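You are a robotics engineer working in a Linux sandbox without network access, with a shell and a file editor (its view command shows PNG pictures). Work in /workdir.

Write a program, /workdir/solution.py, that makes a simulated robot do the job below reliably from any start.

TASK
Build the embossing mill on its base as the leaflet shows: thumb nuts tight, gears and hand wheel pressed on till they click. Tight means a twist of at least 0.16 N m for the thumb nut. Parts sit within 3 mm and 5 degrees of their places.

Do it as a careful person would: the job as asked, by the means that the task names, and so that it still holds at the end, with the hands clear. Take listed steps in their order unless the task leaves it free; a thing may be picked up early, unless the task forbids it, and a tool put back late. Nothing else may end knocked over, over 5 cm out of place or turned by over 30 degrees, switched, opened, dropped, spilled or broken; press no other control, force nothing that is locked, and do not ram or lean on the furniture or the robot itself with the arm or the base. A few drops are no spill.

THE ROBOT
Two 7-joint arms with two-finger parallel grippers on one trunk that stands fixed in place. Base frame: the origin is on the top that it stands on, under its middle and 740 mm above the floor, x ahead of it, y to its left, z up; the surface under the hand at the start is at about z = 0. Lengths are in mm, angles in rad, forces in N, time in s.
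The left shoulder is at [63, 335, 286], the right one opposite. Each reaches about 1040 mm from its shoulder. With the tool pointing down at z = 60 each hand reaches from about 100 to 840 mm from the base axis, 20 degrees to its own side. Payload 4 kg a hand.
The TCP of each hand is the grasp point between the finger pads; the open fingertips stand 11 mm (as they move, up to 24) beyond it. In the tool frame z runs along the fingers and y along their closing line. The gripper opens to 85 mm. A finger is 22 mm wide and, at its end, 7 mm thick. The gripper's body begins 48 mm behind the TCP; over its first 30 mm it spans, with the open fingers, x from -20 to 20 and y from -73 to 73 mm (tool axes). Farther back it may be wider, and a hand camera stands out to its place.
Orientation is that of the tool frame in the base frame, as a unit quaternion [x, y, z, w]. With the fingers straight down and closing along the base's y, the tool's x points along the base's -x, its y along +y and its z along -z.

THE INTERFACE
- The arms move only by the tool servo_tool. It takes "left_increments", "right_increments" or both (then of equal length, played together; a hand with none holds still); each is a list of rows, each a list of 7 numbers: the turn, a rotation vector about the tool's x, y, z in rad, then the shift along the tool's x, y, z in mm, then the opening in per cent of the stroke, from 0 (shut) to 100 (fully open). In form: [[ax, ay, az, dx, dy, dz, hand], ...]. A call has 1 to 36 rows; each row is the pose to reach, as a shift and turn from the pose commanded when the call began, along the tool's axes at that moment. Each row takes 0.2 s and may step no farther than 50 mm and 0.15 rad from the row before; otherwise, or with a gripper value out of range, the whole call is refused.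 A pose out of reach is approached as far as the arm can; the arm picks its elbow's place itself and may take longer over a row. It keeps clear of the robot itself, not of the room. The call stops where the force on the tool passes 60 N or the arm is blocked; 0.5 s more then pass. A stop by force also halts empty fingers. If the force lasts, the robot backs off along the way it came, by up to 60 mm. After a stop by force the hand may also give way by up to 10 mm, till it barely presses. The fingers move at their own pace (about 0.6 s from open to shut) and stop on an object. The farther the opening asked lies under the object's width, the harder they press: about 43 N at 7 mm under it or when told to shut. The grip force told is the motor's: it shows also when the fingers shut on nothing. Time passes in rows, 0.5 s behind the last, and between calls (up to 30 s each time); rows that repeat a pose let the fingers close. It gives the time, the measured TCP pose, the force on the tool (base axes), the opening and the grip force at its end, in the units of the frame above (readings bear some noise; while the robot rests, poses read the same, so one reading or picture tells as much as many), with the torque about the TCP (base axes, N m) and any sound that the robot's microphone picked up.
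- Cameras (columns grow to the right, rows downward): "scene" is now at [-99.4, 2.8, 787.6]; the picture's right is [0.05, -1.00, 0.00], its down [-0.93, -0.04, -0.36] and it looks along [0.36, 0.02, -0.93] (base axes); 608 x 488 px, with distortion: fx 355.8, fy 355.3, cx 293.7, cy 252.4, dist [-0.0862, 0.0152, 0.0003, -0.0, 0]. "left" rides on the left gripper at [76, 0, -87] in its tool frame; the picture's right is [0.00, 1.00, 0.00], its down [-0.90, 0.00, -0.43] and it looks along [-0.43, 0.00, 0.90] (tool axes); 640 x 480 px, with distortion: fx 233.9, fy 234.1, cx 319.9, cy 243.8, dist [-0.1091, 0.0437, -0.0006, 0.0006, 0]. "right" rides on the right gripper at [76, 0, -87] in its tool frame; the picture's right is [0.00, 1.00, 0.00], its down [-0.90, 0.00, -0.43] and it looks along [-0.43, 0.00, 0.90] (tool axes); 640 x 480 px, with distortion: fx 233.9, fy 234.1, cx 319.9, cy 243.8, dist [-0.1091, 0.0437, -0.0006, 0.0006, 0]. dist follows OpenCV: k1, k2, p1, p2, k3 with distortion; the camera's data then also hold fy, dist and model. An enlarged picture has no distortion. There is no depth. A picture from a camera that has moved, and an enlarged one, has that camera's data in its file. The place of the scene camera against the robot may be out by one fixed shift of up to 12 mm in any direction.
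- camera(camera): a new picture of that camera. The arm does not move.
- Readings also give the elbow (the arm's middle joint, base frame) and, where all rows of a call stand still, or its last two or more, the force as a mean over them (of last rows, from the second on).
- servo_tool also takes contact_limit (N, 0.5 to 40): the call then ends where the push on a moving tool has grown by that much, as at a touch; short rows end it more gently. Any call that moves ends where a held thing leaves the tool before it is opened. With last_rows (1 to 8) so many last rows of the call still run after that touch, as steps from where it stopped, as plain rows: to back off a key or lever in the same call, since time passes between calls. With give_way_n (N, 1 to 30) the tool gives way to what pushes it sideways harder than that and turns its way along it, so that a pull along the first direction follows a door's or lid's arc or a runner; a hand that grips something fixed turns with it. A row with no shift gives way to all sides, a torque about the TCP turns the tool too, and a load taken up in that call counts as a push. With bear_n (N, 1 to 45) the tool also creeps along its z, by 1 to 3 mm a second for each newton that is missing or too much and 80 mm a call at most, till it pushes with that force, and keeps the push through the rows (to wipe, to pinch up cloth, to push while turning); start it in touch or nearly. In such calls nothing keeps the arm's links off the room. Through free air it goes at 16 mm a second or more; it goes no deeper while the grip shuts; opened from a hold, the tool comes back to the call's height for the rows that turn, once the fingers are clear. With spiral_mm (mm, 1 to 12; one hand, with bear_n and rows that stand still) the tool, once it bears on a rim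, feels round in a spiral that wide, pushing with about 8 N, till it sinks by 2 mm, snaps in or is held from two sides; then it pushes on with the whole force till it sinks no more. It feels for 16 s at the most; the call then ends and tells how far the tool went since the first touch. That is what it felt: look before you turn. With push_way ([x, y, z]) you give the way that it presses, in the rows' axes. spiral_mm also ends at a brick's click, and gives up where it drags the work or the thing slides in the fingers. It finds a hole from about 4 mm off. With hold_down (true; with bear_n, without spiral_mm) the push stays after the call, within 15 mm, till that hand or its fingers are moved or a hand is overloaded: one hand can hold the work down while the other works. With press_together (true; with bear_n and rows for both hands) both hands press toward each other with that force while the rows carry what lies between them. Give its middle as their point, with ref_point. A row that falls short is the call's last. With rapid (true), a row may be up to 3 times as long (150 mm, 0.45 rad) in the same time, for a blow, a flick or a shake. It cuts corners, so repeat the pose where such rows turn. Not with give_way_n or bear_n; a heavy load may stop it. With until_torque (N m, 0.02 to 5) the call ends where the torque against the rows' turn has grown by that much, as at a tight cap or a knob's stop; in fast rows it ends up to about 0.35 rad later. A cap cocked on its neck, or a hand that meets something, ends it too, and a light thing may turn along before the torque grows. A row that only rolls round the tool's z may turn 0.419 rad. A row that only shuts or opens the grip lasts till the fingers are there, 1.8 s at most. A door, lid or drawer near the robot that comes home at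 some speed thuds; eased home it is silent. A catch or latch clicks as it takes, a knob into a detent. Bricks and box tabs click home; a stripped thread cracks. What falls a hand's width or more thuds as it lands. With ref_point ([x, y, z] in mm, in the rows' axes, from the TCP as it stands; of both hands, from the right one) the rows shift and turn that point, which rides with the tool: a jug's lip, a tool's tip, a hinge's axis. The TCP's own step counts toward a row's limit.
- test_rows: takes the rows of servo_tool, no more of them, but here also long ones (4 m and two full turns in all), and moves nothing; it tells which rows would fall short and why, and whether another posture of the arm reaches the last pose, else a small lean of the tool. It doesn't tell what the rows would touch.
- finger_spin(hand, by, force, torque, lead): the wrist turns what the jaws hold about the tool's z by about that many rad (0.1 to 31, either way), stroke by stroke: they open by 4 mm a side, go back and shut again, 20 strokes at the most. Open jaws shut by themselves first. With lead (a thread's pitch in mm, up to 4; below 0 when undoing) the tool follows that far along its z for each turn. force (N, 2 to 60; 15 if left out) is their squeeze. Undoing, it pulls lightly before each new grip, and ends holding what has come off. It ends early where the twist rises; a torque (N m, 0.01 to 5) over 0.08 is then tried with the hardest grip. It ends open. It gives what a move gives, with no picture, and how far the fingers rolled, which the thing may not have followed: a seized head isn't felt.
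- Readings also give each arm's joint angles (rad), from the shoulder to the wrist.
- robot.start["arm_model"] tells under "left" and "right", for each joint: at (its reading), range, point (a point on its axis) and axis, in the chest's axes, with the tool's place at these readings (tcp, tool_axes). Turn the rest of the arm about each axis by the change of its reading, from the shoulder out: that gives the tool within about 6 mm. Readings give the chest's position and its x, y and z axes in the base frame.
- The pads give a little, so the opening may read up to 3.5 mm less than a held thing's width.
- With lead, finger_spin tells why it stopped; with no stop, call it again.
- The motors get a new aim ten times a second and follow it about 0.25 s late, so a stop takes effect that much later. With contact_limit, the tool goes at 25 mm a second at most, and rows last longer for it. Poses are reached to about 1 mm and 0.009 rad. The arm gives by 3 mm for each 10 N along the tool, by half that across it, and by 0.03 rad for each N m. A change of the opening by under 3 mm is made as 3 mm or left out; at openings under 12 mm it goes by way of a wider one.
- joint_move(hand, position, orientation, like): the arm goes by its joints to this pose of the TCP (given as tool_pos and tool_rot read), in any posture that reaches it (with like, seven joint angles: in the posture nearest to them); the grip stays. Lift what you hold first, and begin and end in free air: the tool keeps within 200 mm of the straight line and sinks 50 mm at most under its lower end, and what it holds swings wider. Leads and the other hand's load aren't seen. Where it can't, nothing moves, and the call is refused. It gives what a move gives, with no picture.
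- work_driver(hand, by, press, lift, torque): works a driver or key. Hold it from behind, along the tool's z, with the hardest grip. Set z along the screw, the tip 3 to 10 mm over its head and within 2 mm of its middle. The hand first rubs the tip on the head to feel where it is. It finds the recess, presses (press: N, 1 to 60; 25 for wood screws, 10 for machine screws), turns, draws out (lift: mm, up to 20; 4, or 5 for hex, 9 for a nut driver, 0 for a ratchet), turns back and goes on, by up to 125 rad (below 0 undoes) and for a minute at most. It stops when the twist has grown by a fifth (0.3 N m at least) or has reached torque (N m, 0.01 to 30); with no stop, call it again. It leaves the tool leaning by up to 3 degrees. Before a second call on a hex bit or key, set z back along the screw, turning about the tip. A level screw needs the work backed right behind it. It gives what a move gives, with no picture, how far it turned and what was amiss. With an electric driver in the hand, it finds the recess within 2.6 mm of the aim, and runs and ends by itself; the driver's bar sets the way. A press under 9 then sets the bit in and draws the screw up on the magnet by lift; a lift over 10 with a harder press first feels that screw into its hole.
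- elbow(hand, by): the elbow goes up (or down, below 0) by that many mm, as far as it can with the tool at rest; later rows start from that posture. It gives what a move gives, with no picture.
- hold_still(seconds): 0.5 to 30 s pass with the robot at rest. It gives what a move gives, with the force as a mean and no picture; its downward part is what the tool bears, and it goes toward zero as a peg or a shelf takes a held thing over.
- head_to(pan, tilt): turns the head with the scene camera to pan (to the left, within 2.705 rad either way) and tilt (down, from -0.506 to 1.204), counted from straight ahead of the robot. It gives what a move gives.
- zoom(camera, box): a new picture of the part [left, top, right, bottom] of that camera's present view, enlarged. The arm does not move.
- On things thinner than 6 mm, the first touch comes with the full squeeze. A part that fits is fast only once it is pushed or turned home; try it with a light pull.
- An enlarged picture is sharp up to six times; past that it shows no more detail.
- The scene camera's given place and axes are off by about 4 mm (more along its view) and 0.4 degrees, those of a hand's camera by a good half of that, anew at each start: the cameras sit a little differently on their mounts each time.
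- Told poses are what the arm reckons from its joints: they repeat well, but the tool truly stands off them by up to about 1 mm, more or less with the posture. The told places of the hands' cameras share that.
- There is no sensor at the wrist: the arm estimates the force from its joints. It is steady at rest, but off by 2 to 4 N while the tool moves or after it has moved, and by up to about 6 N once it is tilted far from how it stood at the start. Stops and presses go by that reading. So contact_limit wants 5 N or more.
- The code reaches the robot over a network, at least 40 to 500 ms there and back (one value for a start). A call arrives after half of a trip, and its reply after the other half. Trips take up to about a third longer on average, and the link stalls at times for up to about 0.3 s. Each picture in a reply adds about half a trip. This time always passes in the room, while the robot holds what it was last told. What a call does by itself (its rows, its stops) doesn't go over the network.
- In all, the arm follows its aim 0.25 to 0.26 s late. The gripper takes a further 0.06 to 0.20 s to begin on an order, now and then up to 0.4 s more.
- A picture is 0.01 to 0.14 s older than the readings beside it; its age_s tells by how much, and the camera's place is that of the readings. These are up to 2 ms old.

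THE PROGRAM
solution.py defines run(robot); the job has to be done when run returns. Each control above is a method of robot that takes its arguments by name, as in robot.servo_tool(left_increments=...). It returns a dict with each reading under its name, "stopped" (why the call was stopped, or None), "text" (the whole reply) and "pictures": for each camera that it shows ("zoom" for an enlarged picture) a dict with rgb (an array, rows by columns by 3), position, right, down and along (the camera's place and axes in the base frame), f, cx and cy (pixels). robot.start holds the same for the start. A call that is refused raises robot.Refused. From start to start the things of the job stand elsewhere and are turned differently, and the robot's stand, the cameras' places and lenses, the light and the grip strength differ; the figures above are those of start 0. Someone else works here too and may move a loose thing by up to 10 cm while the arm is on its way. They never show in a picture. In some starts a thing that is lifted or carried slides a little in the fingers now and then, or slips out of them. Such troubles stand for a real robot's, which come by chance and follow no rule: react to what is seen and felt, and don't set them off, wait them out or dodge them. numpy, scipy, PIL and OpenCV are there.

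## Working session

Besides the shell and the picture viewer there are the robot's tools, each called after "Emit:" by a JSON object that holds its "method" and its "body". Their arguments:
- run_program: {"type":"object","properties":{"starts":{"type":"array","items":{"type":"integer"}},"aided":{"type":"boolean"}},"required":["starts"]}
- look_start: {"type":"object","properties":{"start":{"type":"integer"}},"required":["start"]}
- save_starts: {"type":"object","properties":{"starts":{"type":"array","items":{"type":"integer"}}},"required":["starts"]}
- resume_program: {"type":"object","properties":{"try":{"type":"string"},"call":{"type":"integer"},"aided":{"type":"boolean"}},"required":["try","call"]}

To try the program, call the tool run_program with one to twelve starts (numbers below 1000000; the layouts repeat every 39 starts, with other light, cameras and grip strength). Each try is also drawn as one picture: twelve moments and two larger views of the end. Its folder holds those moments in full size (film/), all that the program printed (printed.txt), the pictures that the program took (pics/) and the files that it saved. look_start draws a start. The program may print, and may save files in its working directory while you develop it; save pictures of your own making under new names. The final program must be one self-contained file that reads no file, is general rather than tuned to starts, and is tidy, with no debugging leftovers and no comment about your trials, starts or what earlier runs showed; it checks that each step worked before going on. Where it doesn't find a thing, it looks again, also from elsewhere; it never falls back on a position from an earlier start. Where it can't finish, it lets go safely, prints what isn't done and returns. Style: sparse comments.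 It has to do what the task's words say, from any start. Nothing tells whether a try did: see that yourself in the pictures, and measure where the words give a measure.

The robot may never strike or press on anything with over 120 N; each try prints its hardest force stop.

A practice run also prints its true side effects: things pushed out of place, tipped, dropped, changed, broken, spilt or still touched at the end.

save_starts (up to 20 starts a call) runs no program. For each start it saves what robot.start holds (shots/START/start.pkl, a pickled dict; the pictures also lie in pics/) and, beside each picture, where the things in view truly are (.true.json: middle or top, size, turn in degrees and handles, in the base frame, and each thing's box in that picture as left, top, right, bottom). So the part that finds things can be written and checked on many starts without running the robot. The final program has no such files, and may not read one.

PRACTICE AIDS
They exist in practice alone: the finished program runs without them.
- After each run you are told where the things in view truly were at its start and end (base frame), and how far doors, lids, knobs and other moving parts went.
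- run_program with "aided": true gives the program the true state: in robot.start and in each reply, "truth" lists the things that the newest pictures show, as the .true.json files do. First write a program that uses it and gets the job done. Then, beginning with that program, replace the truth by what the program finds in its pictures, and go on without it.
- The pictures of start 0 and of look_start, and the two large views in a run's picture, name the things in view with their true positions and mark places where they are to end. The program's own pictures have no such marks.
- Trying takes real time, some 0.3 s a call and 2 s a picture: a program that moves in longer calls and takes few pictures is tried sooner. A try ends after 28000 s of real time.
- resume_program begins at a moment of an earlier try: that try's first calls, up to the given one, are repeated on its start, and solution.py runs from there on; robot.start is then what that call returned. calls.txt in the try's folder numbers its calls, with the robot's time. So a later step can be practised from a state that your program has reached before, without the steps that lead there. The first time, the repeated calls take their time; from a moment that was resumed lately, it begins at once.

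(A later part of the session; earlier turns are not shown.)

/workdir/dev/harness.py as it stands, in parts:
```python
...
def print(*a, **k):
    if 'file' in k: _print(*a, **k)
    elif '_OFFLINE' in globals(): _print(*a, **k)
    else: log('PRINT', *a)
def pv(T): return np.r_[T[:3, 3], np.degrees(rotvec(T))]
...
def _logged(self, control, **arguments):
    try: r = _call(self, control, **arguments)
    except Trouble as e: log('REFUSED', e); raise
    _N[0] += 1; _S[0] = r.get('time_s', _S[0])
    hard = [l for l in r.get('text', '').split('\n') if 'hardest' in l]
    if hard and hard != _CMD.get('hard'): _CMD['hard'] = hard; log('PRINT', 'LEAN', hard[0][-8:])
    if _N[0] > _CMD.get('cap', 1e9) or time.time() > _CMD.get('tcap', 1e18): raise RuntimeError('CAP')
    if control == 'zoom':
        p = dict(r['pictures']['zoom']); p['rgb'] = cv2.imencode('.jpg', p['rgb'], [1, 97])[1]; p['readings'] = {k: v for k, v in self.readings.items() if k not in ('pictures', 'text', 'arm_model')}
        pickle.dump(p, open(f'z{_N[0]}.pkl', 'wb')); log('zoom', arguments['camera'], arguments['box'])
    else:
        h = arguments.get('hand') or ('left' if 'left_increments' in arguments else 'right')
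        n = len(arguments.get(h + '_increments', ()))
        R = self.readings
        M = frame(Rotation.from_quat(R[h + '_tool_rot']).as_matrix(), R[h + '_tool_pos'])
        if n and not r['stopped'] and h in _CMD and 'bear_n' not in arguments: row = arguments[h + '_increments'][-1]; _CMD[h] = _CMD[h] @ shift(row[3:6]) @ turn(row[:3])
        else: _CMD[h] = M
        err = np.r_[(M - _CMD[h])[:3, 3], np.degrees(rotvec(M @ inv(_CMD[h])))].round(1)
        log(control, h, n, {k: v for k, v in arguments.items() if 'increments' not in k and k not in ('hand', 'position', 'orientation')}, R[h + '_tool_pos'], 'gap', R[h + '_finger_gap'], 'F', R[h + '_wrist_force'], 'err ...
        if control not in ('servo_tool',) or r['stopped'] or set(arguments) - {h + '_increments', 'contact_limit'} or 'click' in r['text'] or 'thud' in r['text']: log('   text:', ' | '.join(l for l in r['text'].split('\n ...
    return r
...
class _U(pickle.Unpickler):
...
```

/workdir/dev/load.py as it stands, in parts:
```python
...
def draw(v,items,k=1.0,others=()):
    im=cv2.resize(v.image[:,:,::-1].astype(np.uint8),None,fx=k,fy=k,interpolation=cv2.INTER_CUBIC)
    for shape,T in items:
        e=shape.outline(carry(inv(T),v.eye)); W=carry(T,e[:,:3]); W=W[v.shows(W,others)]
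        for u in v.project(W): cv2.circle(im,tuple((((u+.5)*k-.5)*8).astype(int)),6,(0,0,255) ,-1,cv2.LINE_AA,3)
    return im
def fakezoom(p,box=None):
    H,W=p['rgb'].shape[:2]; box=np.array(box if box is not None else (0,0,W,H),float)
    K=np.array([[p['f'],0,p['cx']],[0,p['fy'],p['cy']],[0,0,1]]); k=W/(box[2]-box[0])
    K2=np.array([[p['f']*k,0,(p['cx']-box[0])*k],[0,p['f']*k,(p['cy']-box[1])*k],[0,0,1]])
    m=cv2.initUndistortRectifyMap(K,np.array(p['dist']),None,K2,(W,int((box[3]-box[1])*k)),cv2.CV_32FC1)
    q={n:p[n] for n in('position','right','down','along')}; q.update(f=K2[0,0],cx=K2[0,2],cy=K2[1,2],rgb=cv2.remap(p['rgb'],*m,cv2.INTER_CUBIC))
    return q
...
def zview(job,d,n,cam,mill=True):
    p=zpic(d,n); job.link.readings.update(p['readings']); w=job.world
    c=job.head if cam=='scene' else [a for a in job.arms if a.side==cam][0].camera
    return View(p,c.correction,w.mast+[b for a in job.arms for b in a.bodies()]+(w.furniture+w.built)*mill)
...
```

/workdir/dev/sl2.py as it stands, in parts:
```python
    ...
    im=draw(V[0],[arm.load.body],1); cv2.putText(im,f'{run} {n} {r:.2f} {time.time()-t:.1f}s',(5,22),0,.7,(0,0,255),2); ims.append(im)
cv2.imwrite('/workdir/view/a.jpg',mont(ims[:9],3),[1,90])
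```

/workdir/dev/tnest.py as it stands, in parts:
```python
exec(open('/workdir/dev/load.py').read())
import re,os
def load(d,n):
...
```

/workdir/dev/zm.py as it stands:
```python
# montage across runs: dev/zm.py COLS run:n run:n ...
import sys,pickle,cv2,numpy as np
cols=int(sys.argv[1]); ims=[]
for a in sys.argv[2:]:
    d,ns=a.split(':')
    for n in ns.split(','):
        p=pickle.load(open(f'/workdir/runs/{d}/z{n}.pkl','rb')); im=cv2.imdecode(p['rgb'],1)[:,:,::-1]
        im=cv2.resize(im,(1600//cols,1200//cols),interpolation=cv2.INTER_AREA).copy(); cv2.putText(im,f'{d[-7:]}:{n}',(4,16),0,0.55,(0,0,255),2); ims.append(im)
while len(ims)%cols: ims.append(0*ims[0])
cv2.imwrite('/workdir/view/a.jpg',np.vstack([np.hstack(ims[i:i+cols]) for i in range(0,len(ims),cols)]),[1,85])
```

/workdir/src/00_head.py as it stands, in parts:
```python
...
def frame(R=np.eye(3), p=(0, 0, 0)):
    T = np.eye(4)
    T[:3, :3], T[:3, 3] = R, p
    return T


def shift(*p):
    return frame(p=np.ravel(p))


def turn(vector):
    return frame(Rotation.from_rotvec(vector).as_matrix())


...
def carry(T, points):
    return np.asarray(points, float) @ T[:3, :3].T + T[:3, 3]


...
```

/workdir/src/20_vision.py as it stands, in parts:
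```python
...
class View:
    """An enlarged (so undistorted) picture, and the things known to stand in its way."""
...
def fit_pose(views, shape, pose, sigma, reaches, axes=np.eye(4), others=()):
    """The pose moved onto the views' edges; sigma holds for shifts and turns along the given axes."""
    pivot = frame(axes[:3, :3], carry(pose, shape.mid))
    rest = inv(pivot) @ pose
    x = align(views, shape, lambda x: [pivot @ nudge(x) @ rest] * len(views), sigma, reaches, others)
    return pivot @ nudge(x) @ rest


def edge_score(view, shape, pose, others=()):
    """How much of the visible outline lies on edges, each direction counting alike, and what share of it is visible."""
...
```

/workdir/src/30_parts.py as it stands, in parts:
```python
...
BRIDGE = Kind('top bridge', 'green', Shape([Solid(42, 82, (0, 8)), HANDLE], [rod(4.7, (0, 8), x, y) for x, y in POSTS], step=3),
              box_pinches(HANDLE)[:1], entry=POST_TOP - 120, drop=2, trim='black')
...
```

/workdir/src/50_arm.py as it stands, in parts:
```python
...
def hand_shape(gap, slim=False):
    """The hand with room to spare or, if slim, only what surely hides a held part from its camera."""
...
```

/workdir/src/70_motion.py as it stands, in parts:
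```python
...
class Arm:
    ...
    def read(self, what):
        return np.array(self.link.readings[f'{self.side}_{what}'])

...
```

```bash
cd /workdir && sed -n 30,60p dev/load.py; cat > dev/tbr.py <<'EOF'
exec(open('/workdir/dev/load.py').read())
d='/workdir/runs/043_start214'
job,_=_U(open(d+'/p17.ck','rb')).load()
W=job.world; ims=[]
br=[t for t in W.things if t.kind is BRIDGE][0]
for n in (405,490,515,525,602,658,683,708):
    p=pickle.load(open(f'{d}/z{n}.pkl','rb')); p['rgb']=cv2.imdecode(p['rgb'],1)
    R=p['readings']
    arm=min(job.arms,key=lambda a:norm(np.array(R[a.side+'_tool_pos'])-p['position']))
    tool=frame(Rotation.from_quat(R[arm.side+'_tool_rot']).as_matrix(),R[arm.side+'_tool_pos'])
    v=View(p,arm.camera.correction,[(hand_shape(round(R[arm.side+'_finger_gap'])),tool)])
    best=[]
    for h,t in ((0,0),(2,0.025),(4,0.05)):
        T=fit_pose([v],BRIDGE.shape,W.mill@shift(0,0,120+h)@turn(X*t),[1,1,2,0.02,0.02,0.01],[2.5,2,1.5,1,.6],W.mill)
        best.append((edge_score(v,BRIDGE.shape,T)[0],T))
    s,T=max(best,key=lambda f:f[0]); o=inv(W.mill@shift(0,0,120))@T
    print(n,arm.side,round(s,2),pv(o),'ends',carry(o,[(0,70,0),(0,-70,0)])[:,2])
    ims.append(draw(v,[(BRIDGE.shape,T)]))
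cv2.imwrite('/workdir/view/a.jpg',np.vstack([np.hstack([cv2.resize(i,(480,360)) for i in ims[k:k+4]]) for k in (0,4)]))
EOF
OMP_NUM_THREADS=1 python3 dev/tbr.py
```

```text
def zpic(d,n):
    p=pickle.load(open(f'{rundir(d)}/z{n}.pkl','rb')); p['rgb']=cv2.imdecode(p['rgb'],1); return p
def zview(job,d,n,cam,mill=True):
    p=zpic(d,n); job.link.readings.update(p['readings']); w=job.world
    c=job.head if cam=='scene' else [a for a in job.arms if a.side==cam][0].camera
    return View(p,c.correction,w.mast+[b for a in job.arms for b in a.bodies()]+(w.furniture+w.built)*mill)
def wview(d,n,cam,ck='prepared'):
    """job with the world as it was before the update that followed call n, and that view"""
    d='runs/'+d; job=restore(f'{d}/{ck}.ck'); w,near,reach,a=_U(open(f'{d}/w{n}.ck','rb')).load(); job.world=w
    for t in w.things:
        if t.seat is not None: t.seat = [x for _, S in STEPS for x in S if np.allclose(x[:3, 3], t.seat[:3, 3])][0]
    for x in job.arms: x.world=w
    return job,zview(job,d,n,cam),near,reach
405 right 0.7 [ 1.58  2.04  4.02  3.08 -0.74  0.16] ends [7.78 0.26]
490 right 0.32 [-0.11 -0.59  1.17  0.58  0.73 -0.03] ends [1.88 0.46]
515 right 0.31 [ 0.38  1.58  0.96  0.54  0.18 -0.51] ends [1.62 0.3 ]
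525 right 0.23 [-0.45  0.42  1.84  1.24  0.47  0.37] ends [3.36 0.33]
602 left 0.56 [-0.67 -0.29 -0.92 -0.3   0.05  0.01] ends [-1.28 -0.56]
658 right 0.29 [ 0.46 -0.64  1.87  1.08  0.15  0.15] ends [3.19 0.56]
683 right 0.53 [ 1.99  0.93 -0.14  0.16 -0.1   0.1 ] ends [ 0.06 -0.33]
708 right 0.56 [ 1.5  -0.01 -1.73 -0.05 -0.08  0.06] ends [-1.79 -1.68]
```

View /workdir/view/a.jpg

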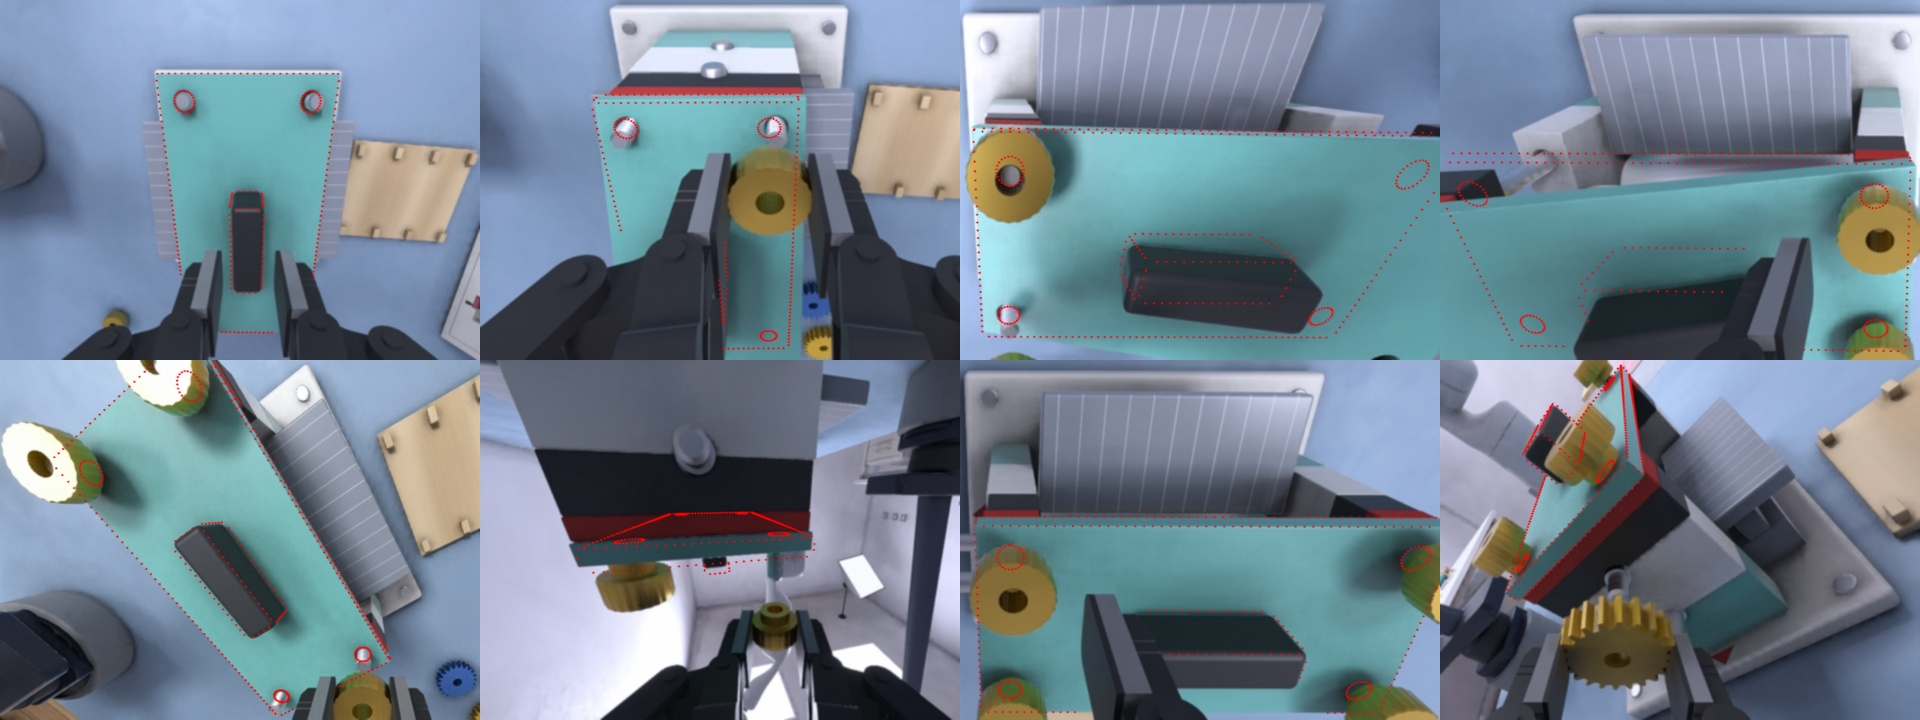

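```bash
cd /workdir && python3 dev/zm.py 2 043_start214:490,515,525,546,568,602 && dev/l 043_start214 533 600 170 | grep -v ELBOW | cut -c1-170
```

```text
533 offset ('thumb nut', 0.86, ([ 0.51, 1.26, 2.11, -0.54, 0.39, 0. ])) (1.0s)
533 RESULT True
533 CKPT p15 call 533
533 ===== 16 thumb nut
533 choose ('thumb nut', 'left', 4.74, 'grasp', ([ -0.97, 3.61, 31.03, 99.36, 129.49, -17.52]), 'tilt', 20, 'open', 41.6, 'rel', 0.0, ([ 30., -70., 128.])) (2.6s)
534 sv right 7 {} [444.1, 11.4, 385.7] gap 38.4 F [-0.7, -0.9, -0.4]  
535 sv right 9 {} [562.9, -214.4, 668.4] gap 38.4 F [-0.5, -1.5, 0.2]  
536 sv right 6 {} [523.6, -328.9, 795.6] gap 38.4 F [-0.4, -4.1, 3.4]  
537 sv left 1 {'cl': 40} [524.3, 327.7, 795.1] gap 41.6 F [-6.1, 0.5, 3.0]  
538 sv left 7 {} [537.5, 106.9, 694.3] gap 41.6 F [-6.6, 0.5, 1.4]  
539 sv left 6 {} [509.8, -48.4, 561.0] gap 41.6 F [-5.2, 1.2, 0.0]  
540 sv left 4 {} [466.9, -127.7, 458.2] gap 41.6 F [-4.1, -1.1, -0.3]  
541 sv left 4 {} [404.2, -184.4, 353.4] gap 41.6 F [-3.9, 0.3, 0.8]  
542 sv left 3 {} [344.5, -213.8, 279.6] gap 41.6 F [-3.6, 0.3, 2.9]  
543 sv left 3 {} [275.3, -228.1, 212.7] gap 41.6 F [-3.1, 1.0, 1.8]  
544 sv left 3 {} [195.7, -231.2, 160.6] gap 41.6 F [-3.1, -0.6, 1.3]  
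545 sv left 6 {} [81.4, -218.6, 116.5] gap 41.6 F [-1.1, 0.8, 2.5]  
546 update 5 [('thumb nut', 84.4, -222.2, 8.5, 0, 'r0t0', 1.68)]
546 choose ('thumb nut', 'left', 2.98, 'grasp', ([ -0.99, 3.71, 31.3 , 99.36, 129.48, -17.53]), 'tilt', 20, 'open', 41.6, 'rel', 0.0, ([ 30., -70., 128.])) (2.0s)
547 sv left 2 {} [83.1, -219.4, 49.9] gap 41.6 F [-1.9, 0.5, 1.0]  
548 sv left 1 {'cl': 9} [83.6, -218.0, 31.2] gap 41.6 F [-0.8, 0.7, 2.5]  
549 sv left 1 {'cl': 40} [83.5, -217.9, 31.7] gap 25.2 F [-0.7, 0.7, 2.3]  
550 sight_load 0.9 moved [-0.56 -0.89 0.24] [ 0.12 0.94 -0.05] at [ 3.48 -0.96 22.5 ]
551 sv left 4 {} [98.5, -212.8, 123.5] gap 25.2 F [-0.6, 0.1, 3.1]  
552 sv left 4 {} [123.8, -202.5, 132.3] gap 25.2 F [-1.6, -0.8, 2.2]  
553 sv left 4 {} [147.2, -190.5, 139.9] gap 25.2 F [-1.6, -0.5, 0.7]  
554 sv left 3 {} [163.1, -180.4, 147.2] gap 25.2 F [-0.7, -1.3, -0.4]  
555 sv left 3 {} [179.8, -172.4, 153.6] gap 25.2 F [-0.8, -0.8, 1.7]  
556 sv left 3 {} [192.1, -163.4, 161.6] gap 25.2 F [-1.9, -0.6, -0.6]  
557 sv left 3 {} [203.9, -154.9, 168.4] gap 25.2 F [-0.7, -1.3, 2.0]  
558 sv left 3 {} [215.5, -146.5, 176.4] gap 25.2 F [-2.4, 0.4, 2.2]  
559 sv left 3 {} [225.4, -138.9, 185.5] gap 25.2 F [-0.9, -0.2, 0.8]  
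560 sv left 3 {} [236.1, -131.3, 193.4] gap 25.2 F [-2.5, -0.5, 1.7]  
561 sv left 3 {} [243.6, -125.4, 202.2] gap 25.2 F [-1.0, 0.5, 0.1]  
562 sv left 3 {} [252.2, -119.4, 212.3] gap 25.2 F [0.0, -1.7, -0.2]  
563 sv left 3 {} [260.8, -113.9, 223.3] gap 25.2 F [-1.4, -1.8, 0.0]  
564 sv left 3 {} [267.9, -109.8, 233.7] gap 25.2 F [-1.2, -0.7, 1.3]  
565 sv left 2 {} [273.9, -107.0, 241.7] gap 25.2 F [-0.7, -2.0, 2.6]  
566 sv left 2 {} [277.1, -104.9, 250.0] gap 25.2 F [-1.9, 0.5, 2.3]  
567 sv left 4 {} [278.1, -104.9, 195.5] gap 25.2 F [-2.3, 0.1, 7.7]  
568 sight_load 0.91 moved [-0.65 0.17 -0.71] [ 0.05 -1.58 -0.02] at [ 2.83 -0.79 21.79]
569 sight_seat (([ 0.15, -0.11, 0.04, -0. , -0. , 0. ]), 'part', ([ 0.16, -0.65, 37. , -1.7 , 0.11, 0.13])) (2.8s)
570 sv left 3 {} [278.3, -105.1, 188.7] gap 24.8 F [-2.4, 5.1, 24.6]  
571 sv left 2 {'cl': 20} [277.4, -104.7, 167.9] gap 24.8 F [-1.4, -0.2, 1.3]  
571 PRINT the left arm fell short: None; trying again
572 sight_load 0.85 moved [-0.91 -0.25 -6.24] [ -0.05 -12.83 0.01] at [ 1.92 -1.04 15.56]
573 sv left 3 {} [321.2, -37.4, 177.6] gap 24.8 F [-1.6, -2.1, 1.3]  
574 sv left 10 {} [351.3, 200.2, 55.4] gap 24.8 F [-0.9, 0.7, 0.2]  
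575 sight_load 0.9 moved [ 0.23 -0.02 -0.16] [-0.02 -0.14 0. ] at [ 2.15 -1.06 15.39]
576 sv left 1 {} [350.2, 200.6, 34.4] gap 24.8 F [-0.8, -1.0, 0.8]  
577 sv left 6 {'cl': 6} [351.3, 198.7, 24.9] gap 24.8 F [-1.8, -0.4, 6.6]  
578 sv left 1 {'cl': 40} [351.4, 199.0, 24.4] gap 32.0 F [-0.8, 0.4, 3.8]  
579 sv left 3 {} [351.0, 198.5, 93.7] gap 32.0 F [-1.1, 1.1, 1.3]  
580 sv left 1 {'cl': 40} [351.1, 198.6, 93.6] gap 85.2 F [-1.1, 1.1, 1.3]  
581 sv left 6 {} [349.4, 200.6, 236.4] gap 85.2 F [-1.6, -2.2, 0.9]  
582 update 5 [('thumb nut', 350.7, 200.6, 9.0, 0, 'r0t0', 1.57)]
584 sv left 3 {} [394.0, 200.4, 236.3] gap 85.2 F [-0.2, 0.4, 2.7]  
586 sv left 4 {} [327.4, 161.3, 236.7] gap 85.2 F [0.3, -0.6, 1.6]  
588 sv left 4 {} [371.4, 239.7, 236.3] gap 85.2 F [-0.3, 1.1, 3.0]  
589 trace thumb nut 4 [(350.8, 199.2, 9.7, 'r0t10', 1.59)] (3s)
589 choose ('thumb nut', 'left', 3.33, 'grasp', ([ 0.7 , 2.61, 27.78, 104.75, -136.51, 8.89]), 'tilt', 0, 'open', 41.6, 'rel', 0.0, ([ 30., -70., 128.])) (0.4s)
590 sv left 1 {'cl': 40} [371.4, 239.6, 236.2] gap 41.6 F [-0.3, 1.1, 3.2]  
591 sv left 5 {} [351.2, 200.8, 113.8] gap 41.6 F [-0.3, 0.9, 2.0]  
592 update 5 [('thumb nut', 350.8, 200.1, 8.8, 0, 'r0t0', 1.56)]
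592 choose ('thumb nut', 'left', 2.13, 'grasp', ([ -0. , 0. , 28.73, 127.28, 127.28, -0.01]), 'tilt', 0, 'open', 41.6, 'rel', 0.0, ([ 30., -70., 128.])) (0.4s)
593 sv left 2 {} [350.7, 199.0, 48.0] gap 41.6 F [-0.2, -0.3, 3.0]  
594 sv left 1 {'cl': 9} [351.0, 200.1, 28.3] gap 41.6 F [0.2, 0.7, 1.6]  
595 sv left 1 {'cl': 40} [351.0, 200.2, 28.4] gap 25.2 F [0.0, 0.6, 1.7]  
596 sight_load 0.92 moved [-0.24 -0.76 -0.2 ] [-0.04 0.94 0. ] at [-0.24 -0.83 19.53]
597 sv left 4 {} [360.3, 117.9, 133.4] gap 25.2 F [0.2, 1.8, 1.0]  
598 sv left 3 {} [336.2, -1.9, 160.1] gap 25.2 F [-1.7, 0.3, 2.2]  
599 sv left 2 {} [301.5, -75.5, 178.7] gap 25.2 F [-1.1, 0.8, 2.6]  
600 sv left 3 {} [277.3, -110.0, 191.0] gap 25.2 F [-1.1, 1.0, 1.9]  
```

View /workdir/view/a.jpg

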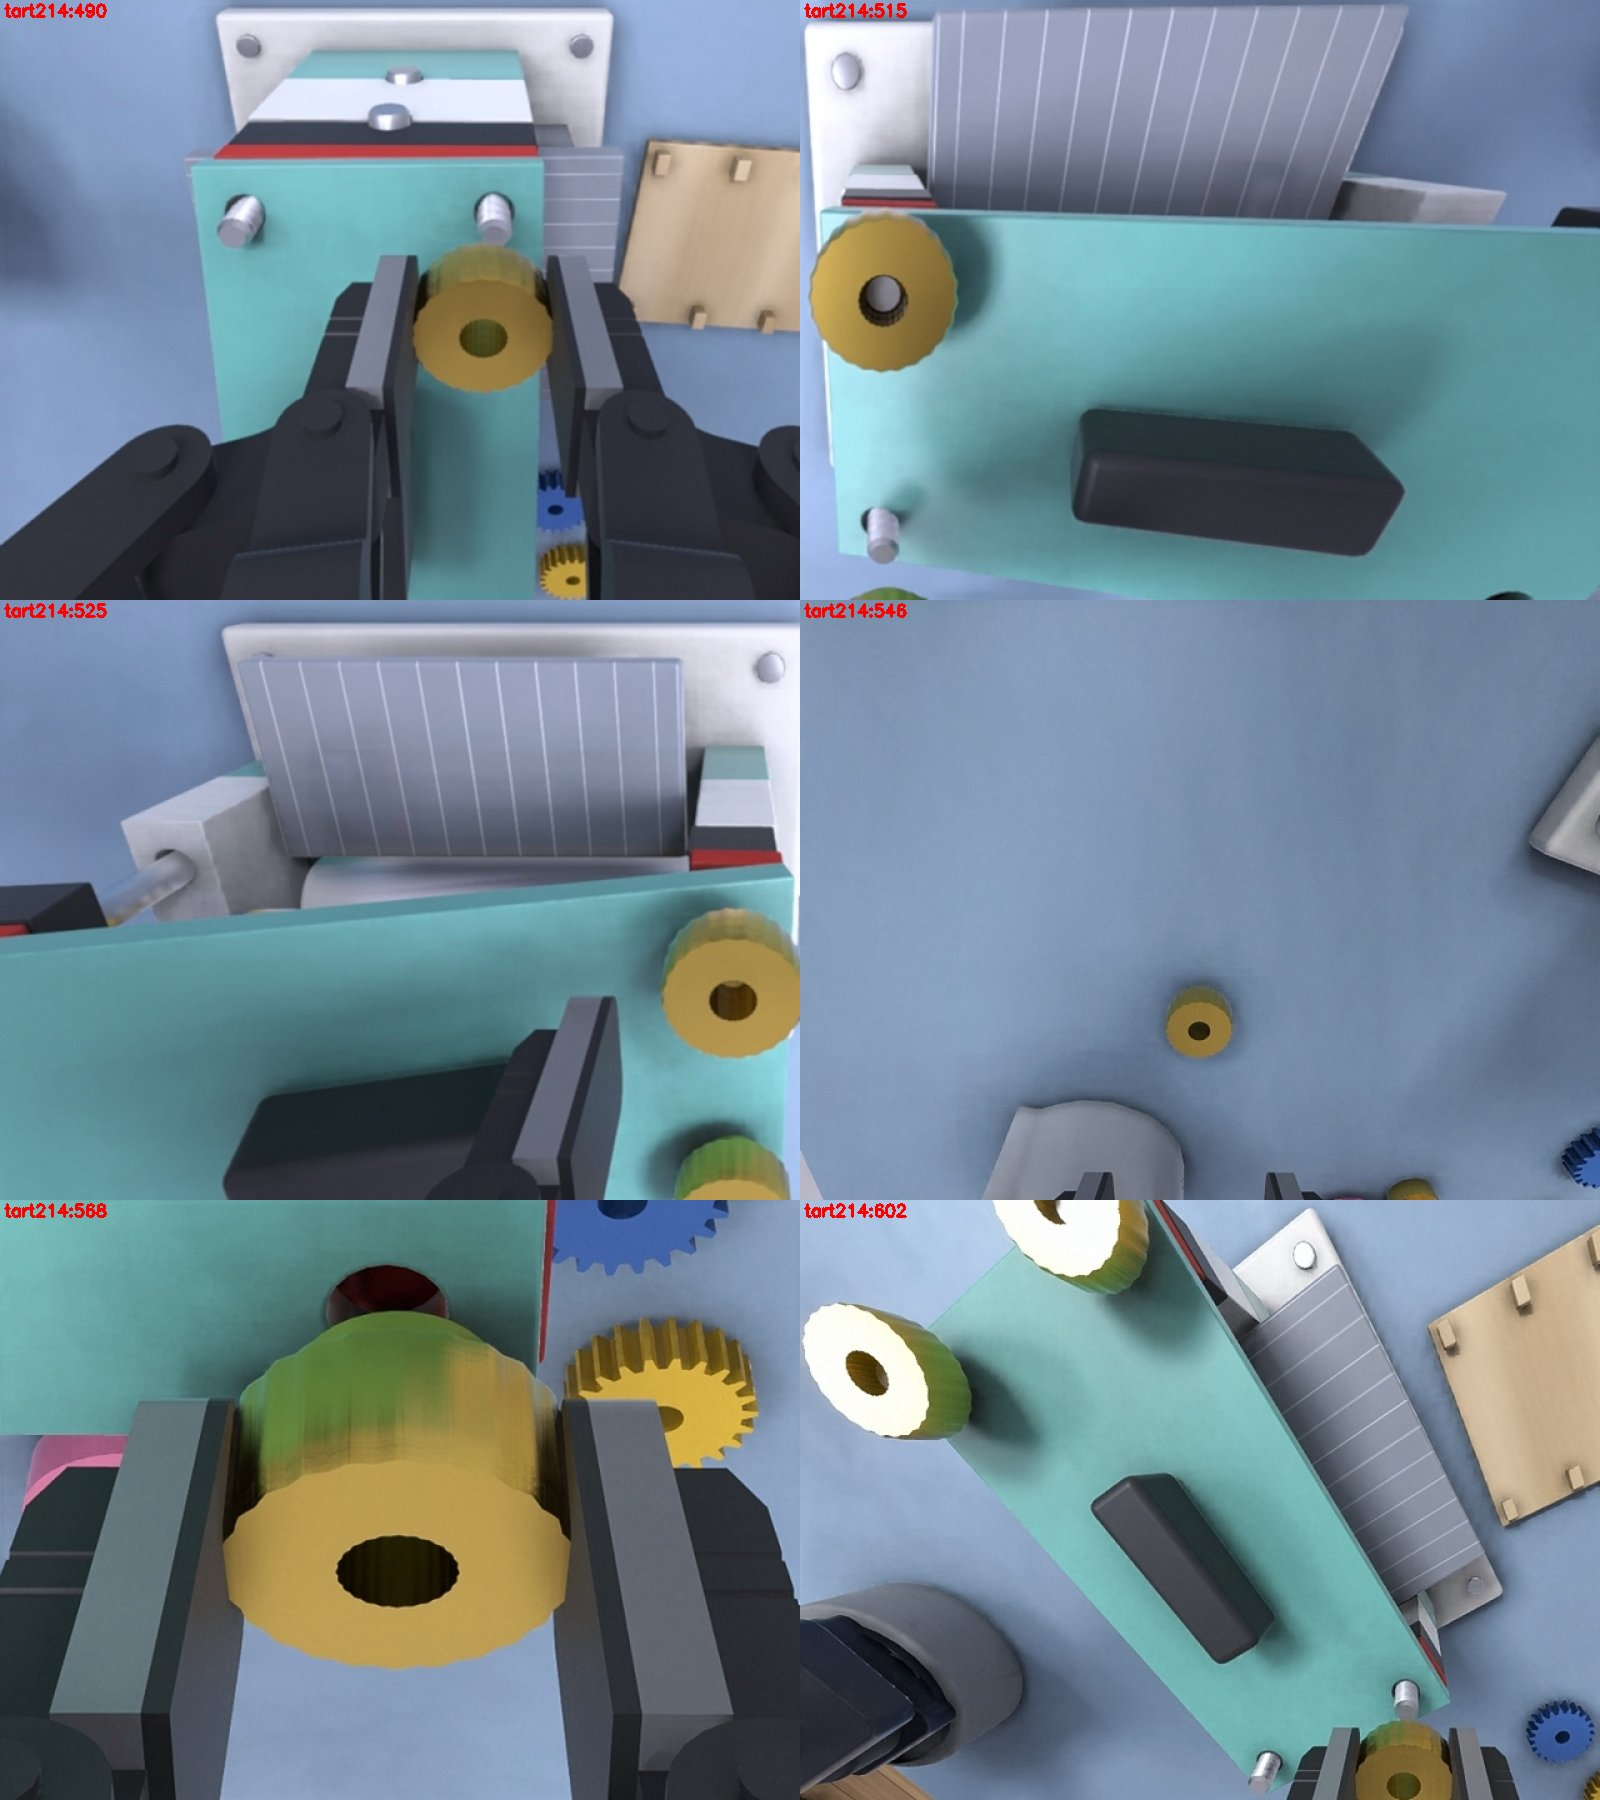

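```bash
cd /workdir && python3 dev/zm.py 3 043_start214:453,457,466,467,469,471 && cat src/80_plan.py
```

```text
# ---------------------------------------------------------------- choosing a grasp

TILTS = np.radians([0, 10, -10, 20, -20, 29, -29, 37, -37, 45, -45, 53, -53])
SLIDES, BITES = np.array([0, 3, -3, 6, -6, 9, -9, 15, -15, 22, -22, 30, -30.0]), np.array([19, 14, 10, 6, 2.5])
LOOK_HEIGHT, HOVER, LINK_SPARE = 85.0, 18.0, 4.0
Grasp = collections.namedtuple('Grasp', 'cost pose width')
Plan = collections.namedtuple('Plan', 'cost arm thing grasp pick opening seat twin release')


def grasps(kind, pose, thorough):
    """Tool poses, in the part's own frame, that take it from above as it lies; the soundest first."""
    found, back, centre = [], inv(pose), carry(pose, kind.shape.mid)
    floor = max(0.0, carry(pose, kind.shape.corners)[:, 2].min()) + (1.5 if thorough else kind.bare)
    for pinch in kind.pinches:
        axis, points = pose[:3, :3] @ pinch.axis, carry(pose, pinch.points)
        if abs(axis[2]) > 0.35:
            continue
        middle, full = points.mean(0), None
        for tilt, y in itertools.product(TILTS, (axis, -axis)):
            z = unit(y * y[2] - Z)
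            R = np.c_[np.cross(y, z), y, z] @ turn(Y * tilt)[:3, :3]
            u, _, w = ((points - middle) @ R).T
            under = np.abs(u - SLIDES[:, None]) < 10.6
            first = np.where(under, w, 1e3).min(1)
            lowest = middle[2] + SLIDES * R[2, 0] - 11 * abs(R[2, 0]) - (pinch.width / 2 + 14) * abs(R[2, 1]) - floor
            depth = np.minimum(first[:, None] + BITES, lowest[:, None] / -R[2, 2])
            held = under[:, None] & (w < depth[..., None])
            count = held.sum(-1)
            full = full or count[0, 2]
            mean_u, mean_w = (held @ v / np.maximum(count, 1) for v in (u, w))
            lever = (middle + mean_u[..., None] * R[:, 0] + mean_w[..., None] * R[:, 2] - centre) @ np.cross(y, z)
            cost = abs(tilt) + 1.5 * abs(axis[2]) + np.abs(lever) / 12 + np.abs(mean_u - SLIDES[:, None]) / 20
            cost += np.maximum(8 - (depth - mean_w), 0) / 8 + 1.5 * np.maximum(1 - count / max(full, 1), 0)
            cost[(count < 0.3 * max(full, 1)) | (depth - mean_w < 1.8) | (np.diff(depth, prepend=np.inf) == 0)] = np.inf
            for i, j in np.argwhere(cost < min(cost.min() + 2.5 - 3 * min(abs(tilt), 0.7) + 9 * thorough, 9)):
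                tool = frame(R, middle + SLIDES[i] * R[:, 0] + (depth[i, j] - fingertip(pinch.width)) * R[:, 2])
                found.append(Grasp(cost[i, j], back @ tool, pinch.width))
    return sorted(found, key=lambda g: g.cost)


class Planner:
    """Weighs ways for one arm to bring one thing to one of several places."""

    def __init__(self, arm, thing, thorough=False):
        self.arm, self.thing, self.kind, self.thorough, self.known = arm, thing, thing.kind, thorough, {}
        self.obstacles = arm.obstacles(but=thing, whole=False)
        self.solid = self.obstacles + [arm.chain.column()]

    def remembered(self, function, pose, grain, *more):
        key = function.__name__, np.round(pose[:3] / (0.02, 0.02, 0.02, grain) + 0.013).astype(int).tobytes(), *more
            self.known[key] = function(pose, *more)

    def strain(self, pose, way):
        """The least cost of a posture that brings the tool down to the pose, the last stretch along the way."""
        before = shift(way) @ pose
        costs = self.arm.options(raised(before, 120 if self.thorough else 200), [before, pose], self.obstacles, LINK_SPARE)[1]
        setbacks = sum(apart(T, pose) < 40 and angle(T, pose) < 0.5 for T in self.arm.setbacks)
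        return costs.min(initial=np.inf) + 1.5 * setbacks if setbacks < 3 else np.inf

    def room(self, poses, gap, more=()):
        room, lowest = sweep_room(hand_shape(round(gap)).skin, poses, self.solid + list(more), 8)
        return room if lowest > 0.5 else -1

    def pick(self, grasp):
        """The cost of taking the thing so, and the opening to come with."""
        tool = self.thing.pose @ grasp.pose
        cost = self.remembered(self.strain, tool, 25, (0, 0, LOOK_HEIGHT))
        best = np.inf, None
        if cost == np.inf or hand_shape(round(grasp.width), True).distance(carry(inv(tool), self.thing.points)).min() < -2:
            return best
        for spare in (16, 8, 5) if self.thorough else (16, 8):
            gap = min(grasp.width + spare, 85)
            room = self.room([tool], gap)
            if room > 1.5 and self.room([shift(0, 0, h) @ tool for h in (0, 5, 10, 18)], gap, [self.thing.body]) > 1.5:
                room = min(room, self.room([shift(0, 0, h) @ tool for h in (10, 22, 36, 55, 80, 110)], gap))
                if room > 1.5:
                    best = min(best, (cost + 0.2 * max(6 - room, 0) + (16 - spare) / 20, gap), key=lambda b: b[0])
                if room >= 6:
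                    break
        return best

    def can_pick(self, move=0 * Z):
        """Whether the thing can be taken at all, once it has been moved so."""
        moved = copy.copy(self)
        moved.thing = Thing(self.kind, shift(move) @ self.thing.pose)
        return any(moved.pick(grasp)[0] < np.inf for grasp in grasps(self.kind, moved.thing.pose, False))

    def place(self, tool, width, axis, entry, drop):
        """The cost of leaving the thing with this pose of the tool, and how far short of it the fingers have to let go."""
        axis, gap = np.array(axis), width + RELEASE_SPARE
        strain = self.remembered(self.strain, tool, 25, tuple(np.round(axis * (entry + HOVER)))) if tool[2, 2] < 0.05 else np.inf
        if strain == np.inf or self.room([shift(axis * drop) @ tool], gap) < 1:
            return np.inf, None
        release = 0.0
        while (room := self.room([shift(axis * release) @ tool], gap)) < 1:
            release = min(drop, release + max(1.2 - room, 0.7))
        way = [shift(axis * h) @ tool for h in np.r_[np.arange(release + 8, entry, 16), entry + HOVER]]
        if self.room(way + [shift(0, 0, h) @ way[-1] for h in (25, 60, 110)], gap) < 1:
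            return np.inf, None
        return strain + 0.06 * release + 0.1 * max(3 - room, 0), release

    def places(self, grasp, seats, twins, drop):
        """(cost, seat, twin) wherever the hand would come from above and keep off the bench; the cheapest first."""
        tools = (np.array(seats)[:, None] @ np.array(twins) @ grasp.pose).reshape(-1, 4, 4)
        lowest = tools[:, 2, 3] + (tools[:, 2, :3] @ hand_shape(round(grasp.width + RELEASE_SPARE)).corners.T).min(1) + drop
        costs = 0.3 * np.abs(tools[:, 2, 1]) + 0.03 * angle(tools, self.thing.pose @ grasp.pose)
        fit = np.flatnonzero((tools[:, 2, 2] < 0.05) & (np.abs(tools[:, 2, 1]) < 0.75) & (lowest > 0.5))
        return [(costs[i], seats[i // len(twins)], twins[i % len(twins)]) for i in sorted(fit, key=costs.take)]

    def placing(self, grasp, places, entry, drop):
        """The cheapest (cost, seat, twin, release) for a grasp."""
        best = np.inf, None, None, None
        for least, seat, twin in places:
            if least < best[0] - 0.2:
                cost, release = self.remembered(self.place, seat @ twin @ grasp.pose, 0.7, grasp.width, tuple(np.round(seat[:3, 2], 3)), entry, drop)
                best = min(best, (cost + least, seat, twin, release), key=lambda b: b[0])
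        return best

    def reachable(self, plan, entry):
        coming = Router(self.arm, plan.opening, self.obstacles + [self.thing.body])
        going = Router(self.arm, plan.grasp.width, self.obstacles, (self.kind.shape, inv(plan.grasp.pose)))
        over, down = (plan.seat @ shift(0, 0, h) @ plan.twin @ plan.grasp.pose for h in (entry + HOVER, plan.release))
        return coming.landings(shift(0, 0, LOOK_HEIGHT) @ plan.pick, [plan.pick], LINK_SPARE) and going.landings(over, [down], LINK_SPARE)

    def plan(self, seats, twins, entry, drop, bound=np.inf):
        best, now, enough = None, self.arm.tool, np.inf
        for grasp in grasps(self.kind, self.thing.pose, self.thorough):
            if grasp.cost >= min(bound, enough):
                break
            tool = self.thing.pose @ grasp.pose
            cost = grasp.cost + 0.1 * angle(now, tool) * (not self.arm.parked)
            places = self.places(grasp, seats, twins, drop)
            if not places or cost + self.remembered(self.strain, tool, 25, (0, 0, LOOK_HEIGHT)) >= bound:
                continue
            if self.room([tool], min(grasp.width + 6, 85)) < 1:
                continue
            there, *where = self.placing(grasp, places, entry, drop)
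            here, opening = self.pick(grasp) if cost + there < bound else (np.inf, None)
            plan = Plan(cost + there + here, self.arm, self.thing, grasp, tool, opening, *where)
            if plan.cost < bound and self.reachable(plan, entry):
                best, bound, enough = plan, plan.cost, min(enough, grasp.cost + 0.5)
        return best

    def holds(self, way, on_top):
        """(cost, tool pose, gap to close) for the shut fingertips over the thing's top, or behind it."""
        points, middle, side = self.thing.points, self.thing.middle, np.cross(Z, way)
        if on_top:
            spots = [middle] + [middle + 0.7 * (points[np.argmax(points @ T[:3, 0])] - middle) for T in rolls(Z, 8)]
            spots = [(norm((p - middle)[:2]) / 40, (*p[:2], points[norm((points - p)[:, :2], axis=1) < 9, 2].max() + 4), 0) for p in spots]
        else:
            rear = ((points - middle) @ way)[np.abs((points - middle) @ side) < 16].min()
            spots = [(abs(aside) / 10, (*(middle + (rear - gap - 10) * way + aside * side)[:2], max(points[:, 2].min(), 0) + 3), gap)
                     for gap in (6, 16) for aside in (0, 7, -7)]
        turns = rolls(Z, 8) if on_top else [turn(Z * np.arctan2(way[1], way[0])) @ T for T in rolls(Z, 4)]
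        return sorted(((cost + abs(tilt), shift(spot) @ T @ upright(0, tilt) @ shift(11 * np.sign(tilt), 0, -fingertip(0)), gap)
                       for cost, spot, gap in spots for T in turns for tilt in (0, 0.4, -0.4, 0.75, -0.75)), key=lambda hold: hold[0])

    def open_to(self, pose, touching=False):
        return self.room([pose] + line(pose, *way_out(pose), step=12), 0, [self.thing.body] * (not touching)) > 1.5

    def sweeps(self, way, length, on_top):
        """(cost, arm, start, end) for the fingertips to slide the thing along the way."""
        points = self.thing.points
        tight = min(distances(points, self.solid, 3).min(), 0) - 1.5
        if distances(points + np.arange(10, length + 1, 10)[:, None, None] * way, self.solid, 3).min() < tight:
            return
        for cost, start, gap in self.holds(way, on_top):
            end = shift(way * (length + gap)) @ start
            if self.remembered(self.open_to, start, 1) and self.open_to(end, True) and self.room(line(start, end, step=10), 0) > 1.5:
                near, above = way_out(start)
                costs = self.arm.options(above, [near, start, end, *way_out(end)], self.obstacles, LINK_SPARE)[1]
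                yield from ((cost + more + self.arm.parked, self.arm, start, end) for more in np.sort(costs)[:1])
```

View /workdir/view/a.jpg

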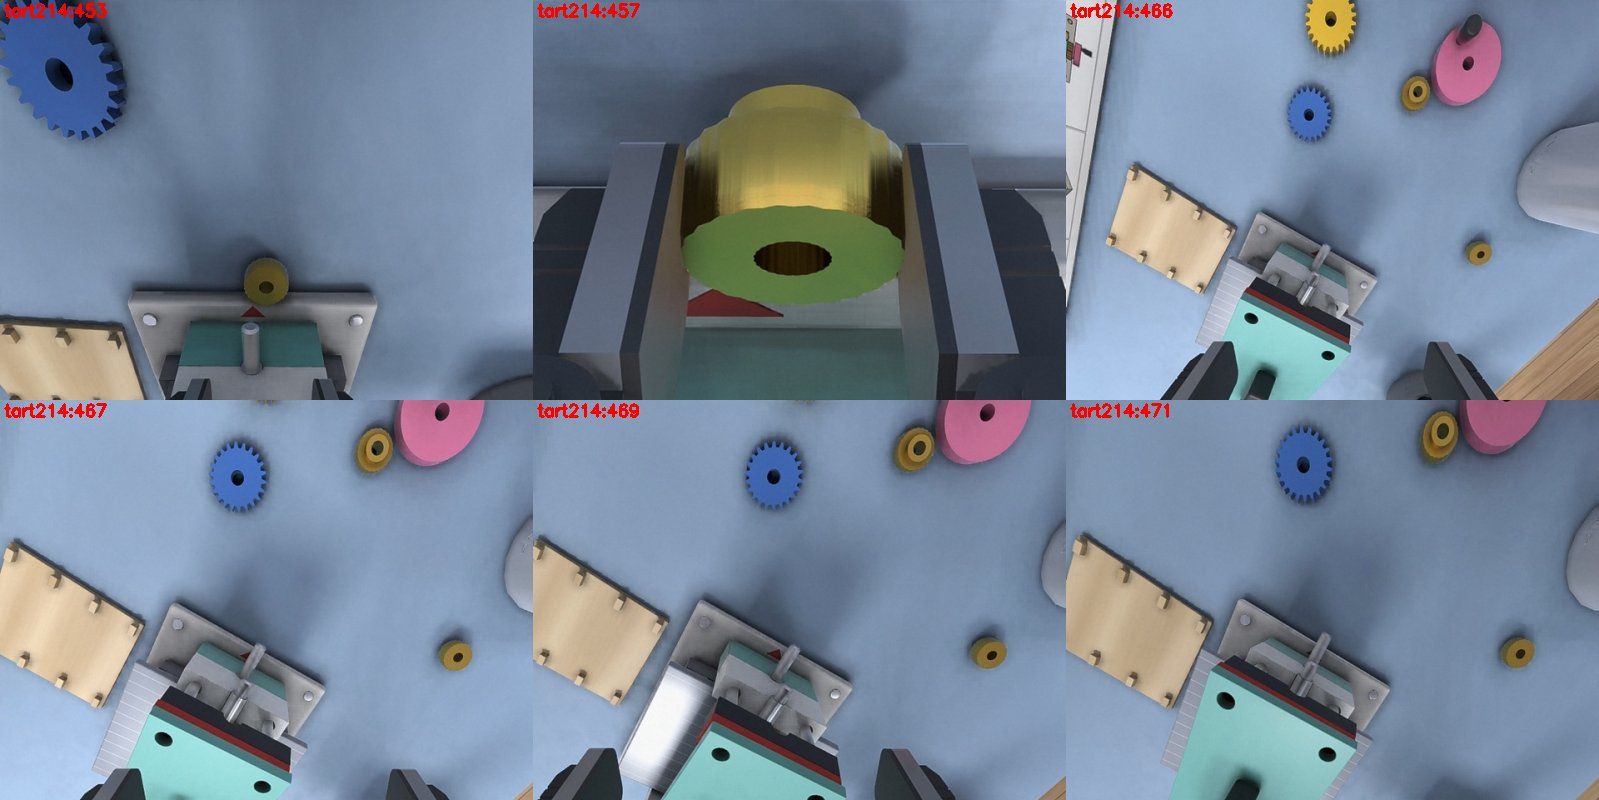

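```bash
cd /workdir && for r in 214 221 225; do echo == $r; grep -h "=====\|push (\|offset (" runs/043_start$r/log.txt | sed 's/np.float64//g; s/array//' | awk '/=====/{if(n>0)print s; s=$0; n=0; next} {s=s"\n   "$0} /push/{n++} END{}' | grep -v "gear\|wheel" | cut -c1-130; done | grep -v "^\[.*yellow" | head -70
```

```text
== 214
[278 594s r1135] ===== 8 patterned roller
   [294 621s r1181] offset ('patterned roller', 0.45, ([ 0.43,  0.46,  6.81,  0.63,  0.  , -0.03])) (0.9s)
   [300 629s r1191] push ('felt', -2.5) (10.0s)
   [301 629s r1192] offset ('patterned roller', 0.53, ([ 0.38,  0.78,  6.58,  0.27,  0.  , -0.28])) (0.9s)
   [307 637s r1206] push ('felt', -0.5) (13.9s)
[382 774s r1534] ===== 13 top bridge
   [405 814s r1600] offset ('top bridge', 0.7, ([ 1.6 ,  2.04,  3.98,  2.93, -0.78,  0.16])) (1.1s)
   [411 824s r1622] push ('felt', 3.0) (22.4s)
   [417 832s r1655] push ('felt', 4.0) (32.6s)
   [423 842s r1681] push ('felt', 4.5) (26.3s)
   [429 850s r1712] push ('felt', 4.5) (31.1s)
   [441 874s r1755] push ('felt', 3.5) (33.5s)
   [447 883s r1790] push ('felt', -0.5) (35.6s)
   [719 1971s r3946] push ('felt', -3.5) (52.7s)
   [746 2018s r4090] push ('felt', -3.0) (43.6s)
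== 221
[129 250s r530] ===== 5 plain roller
   [146 286s r600] offset ('plain roller', 0.49, ([ 0.02,  0.09,  7.75, -1.69, -0.02, -0.36])) (1.7s)
   [152 296s r615] push ('felt', 6.0) (14.2s)
   [158 304s r627] push ('felt', 7.5) (12.8s)
   [164 312s r641] push ('felt', 5.0) (12.9s)
   [170 321s r655] push ('felt', 7.5) (14.1s)
   [187 354s r706] push ('felt', 6.5) (39.5s)
   [192 361s r719] push ('felt', -1.0) (13.1s)
   [519 1667s r2857] push ('felt', -3.0) (31.1s)
   [547 1726s r3151] push ('felt', -1.0) (98.5s)
   [556 1742s r3263] push ('felt', -2.5) (112.1s)
   [566 1763s r3385] push ('felt', -3.0) (121.8s)
== 225
[161 308s r641] ===== 5 plain roller
   [176 335s r689] offset ('plain roller', 0.47, ([-0.62,  0.34, -0.49,  0.1 , -0.  , -0.37])) (0.9s)
   [181 342s r696] push ('felt', -2.0) (7.1s)
[308 529s r1035] ===== 13 top bridge
   [332 570s r1105] offset ('top bridge', 0.44, ([ 0.3 ,  0.94, -1.37,  0.76, -0.72, -0.19])) (1.2s)
   [337 578s r1123] push ('felt', -2.0) (17.8s)
   [534 1612s r2702] push ('felt', -4.5) (49.0s)
   [562 1659s r2821] push ('felt', -5.0) (42.0s)
```

```bash
cd /workdir && dev/l 043_start214 455 466 230; grep -c "REFUSED" runs/04[3]*/log.txt runs/03[5-9]*/log.txt | grep -v ":0"
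```

```text
455 sv left 1 {'cl': 9} [238.6, -159.9, 32.2] gap 42.0 F [-0.8, 2.4, 2.4]  
456 sv left 1 {'cl': 40} [238.7, -160.0, 32.6] gap 25.6 F [0.1, 1.5, 2.4]  
457 sight_load 0.92 moved [-1.13 1.02 0.06] [-0.08 -0.12 0.03] at [ 0.32 1.09 25.96]
458 sv left 11 {} [239.5, -158.3, 197.2] gap 14.8 F [-0.4, 1.1, 2.4]  STOP stopped in row 5 (left hand): the held thing left the tool 
458 PRINT the thumb nut left the fingers; trying again
459 sv left 1 {'cl': 40} [239.3, -158.3, 197.5] gap 42.0 F [-0.4, 1.1, 2.4]  
460 sv left 2 {'cl': 20} [239.7, -156.7, 267.9] gap 42.0 F [0.0, 0.6, 0.5]  
460 ELBOW off 390 in 2 rows, clear 48 [ 1.4 0.94 0.4 0.62 -0.12 2.05 0.45]
461 sv left 1 {'cl': 40} [239.8, -156.7, 267.6] gap 84.8 F [0.0, 0.6, 0.5]  
462 sv left 3 {} [250.9, -152.2, 240.2] gap 84.8 F [-1.1, 1.2, 1.9]  
462 REFUSED sv was refused: row 1 steps farther than a row can; nothing moved
463 sv left 3 {} [248.1, -147.9, 234.7] gap 84.8 F [-1.0, 0.4, 1.6]  
464 sv left 2 {} [244.0, -147.5, 235.9] gap 84.8 F [0.1, 1.3, 1.4]  
465 sv left 3 {} [238.4, -146.1, 235.9] gap 84.8 F [0.3, 0.4, 0.8]  
466 update 7 [('blue gear', 319.4, -242.2, 6.1, 6, 'r0t0', 1.75), ('yellow gear', 334.7, -311.7, 6.1, 6, 'r0t0', 1.67), ('thumb nut', 83.8, -221.4, 8.9, 0, 'r0t0', 1.66), ('hand wheel', 214.4, -345.1, 20.3, -29, 'r0t0', 1.66), ('t
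runs/043_start214/log.txt:1
```

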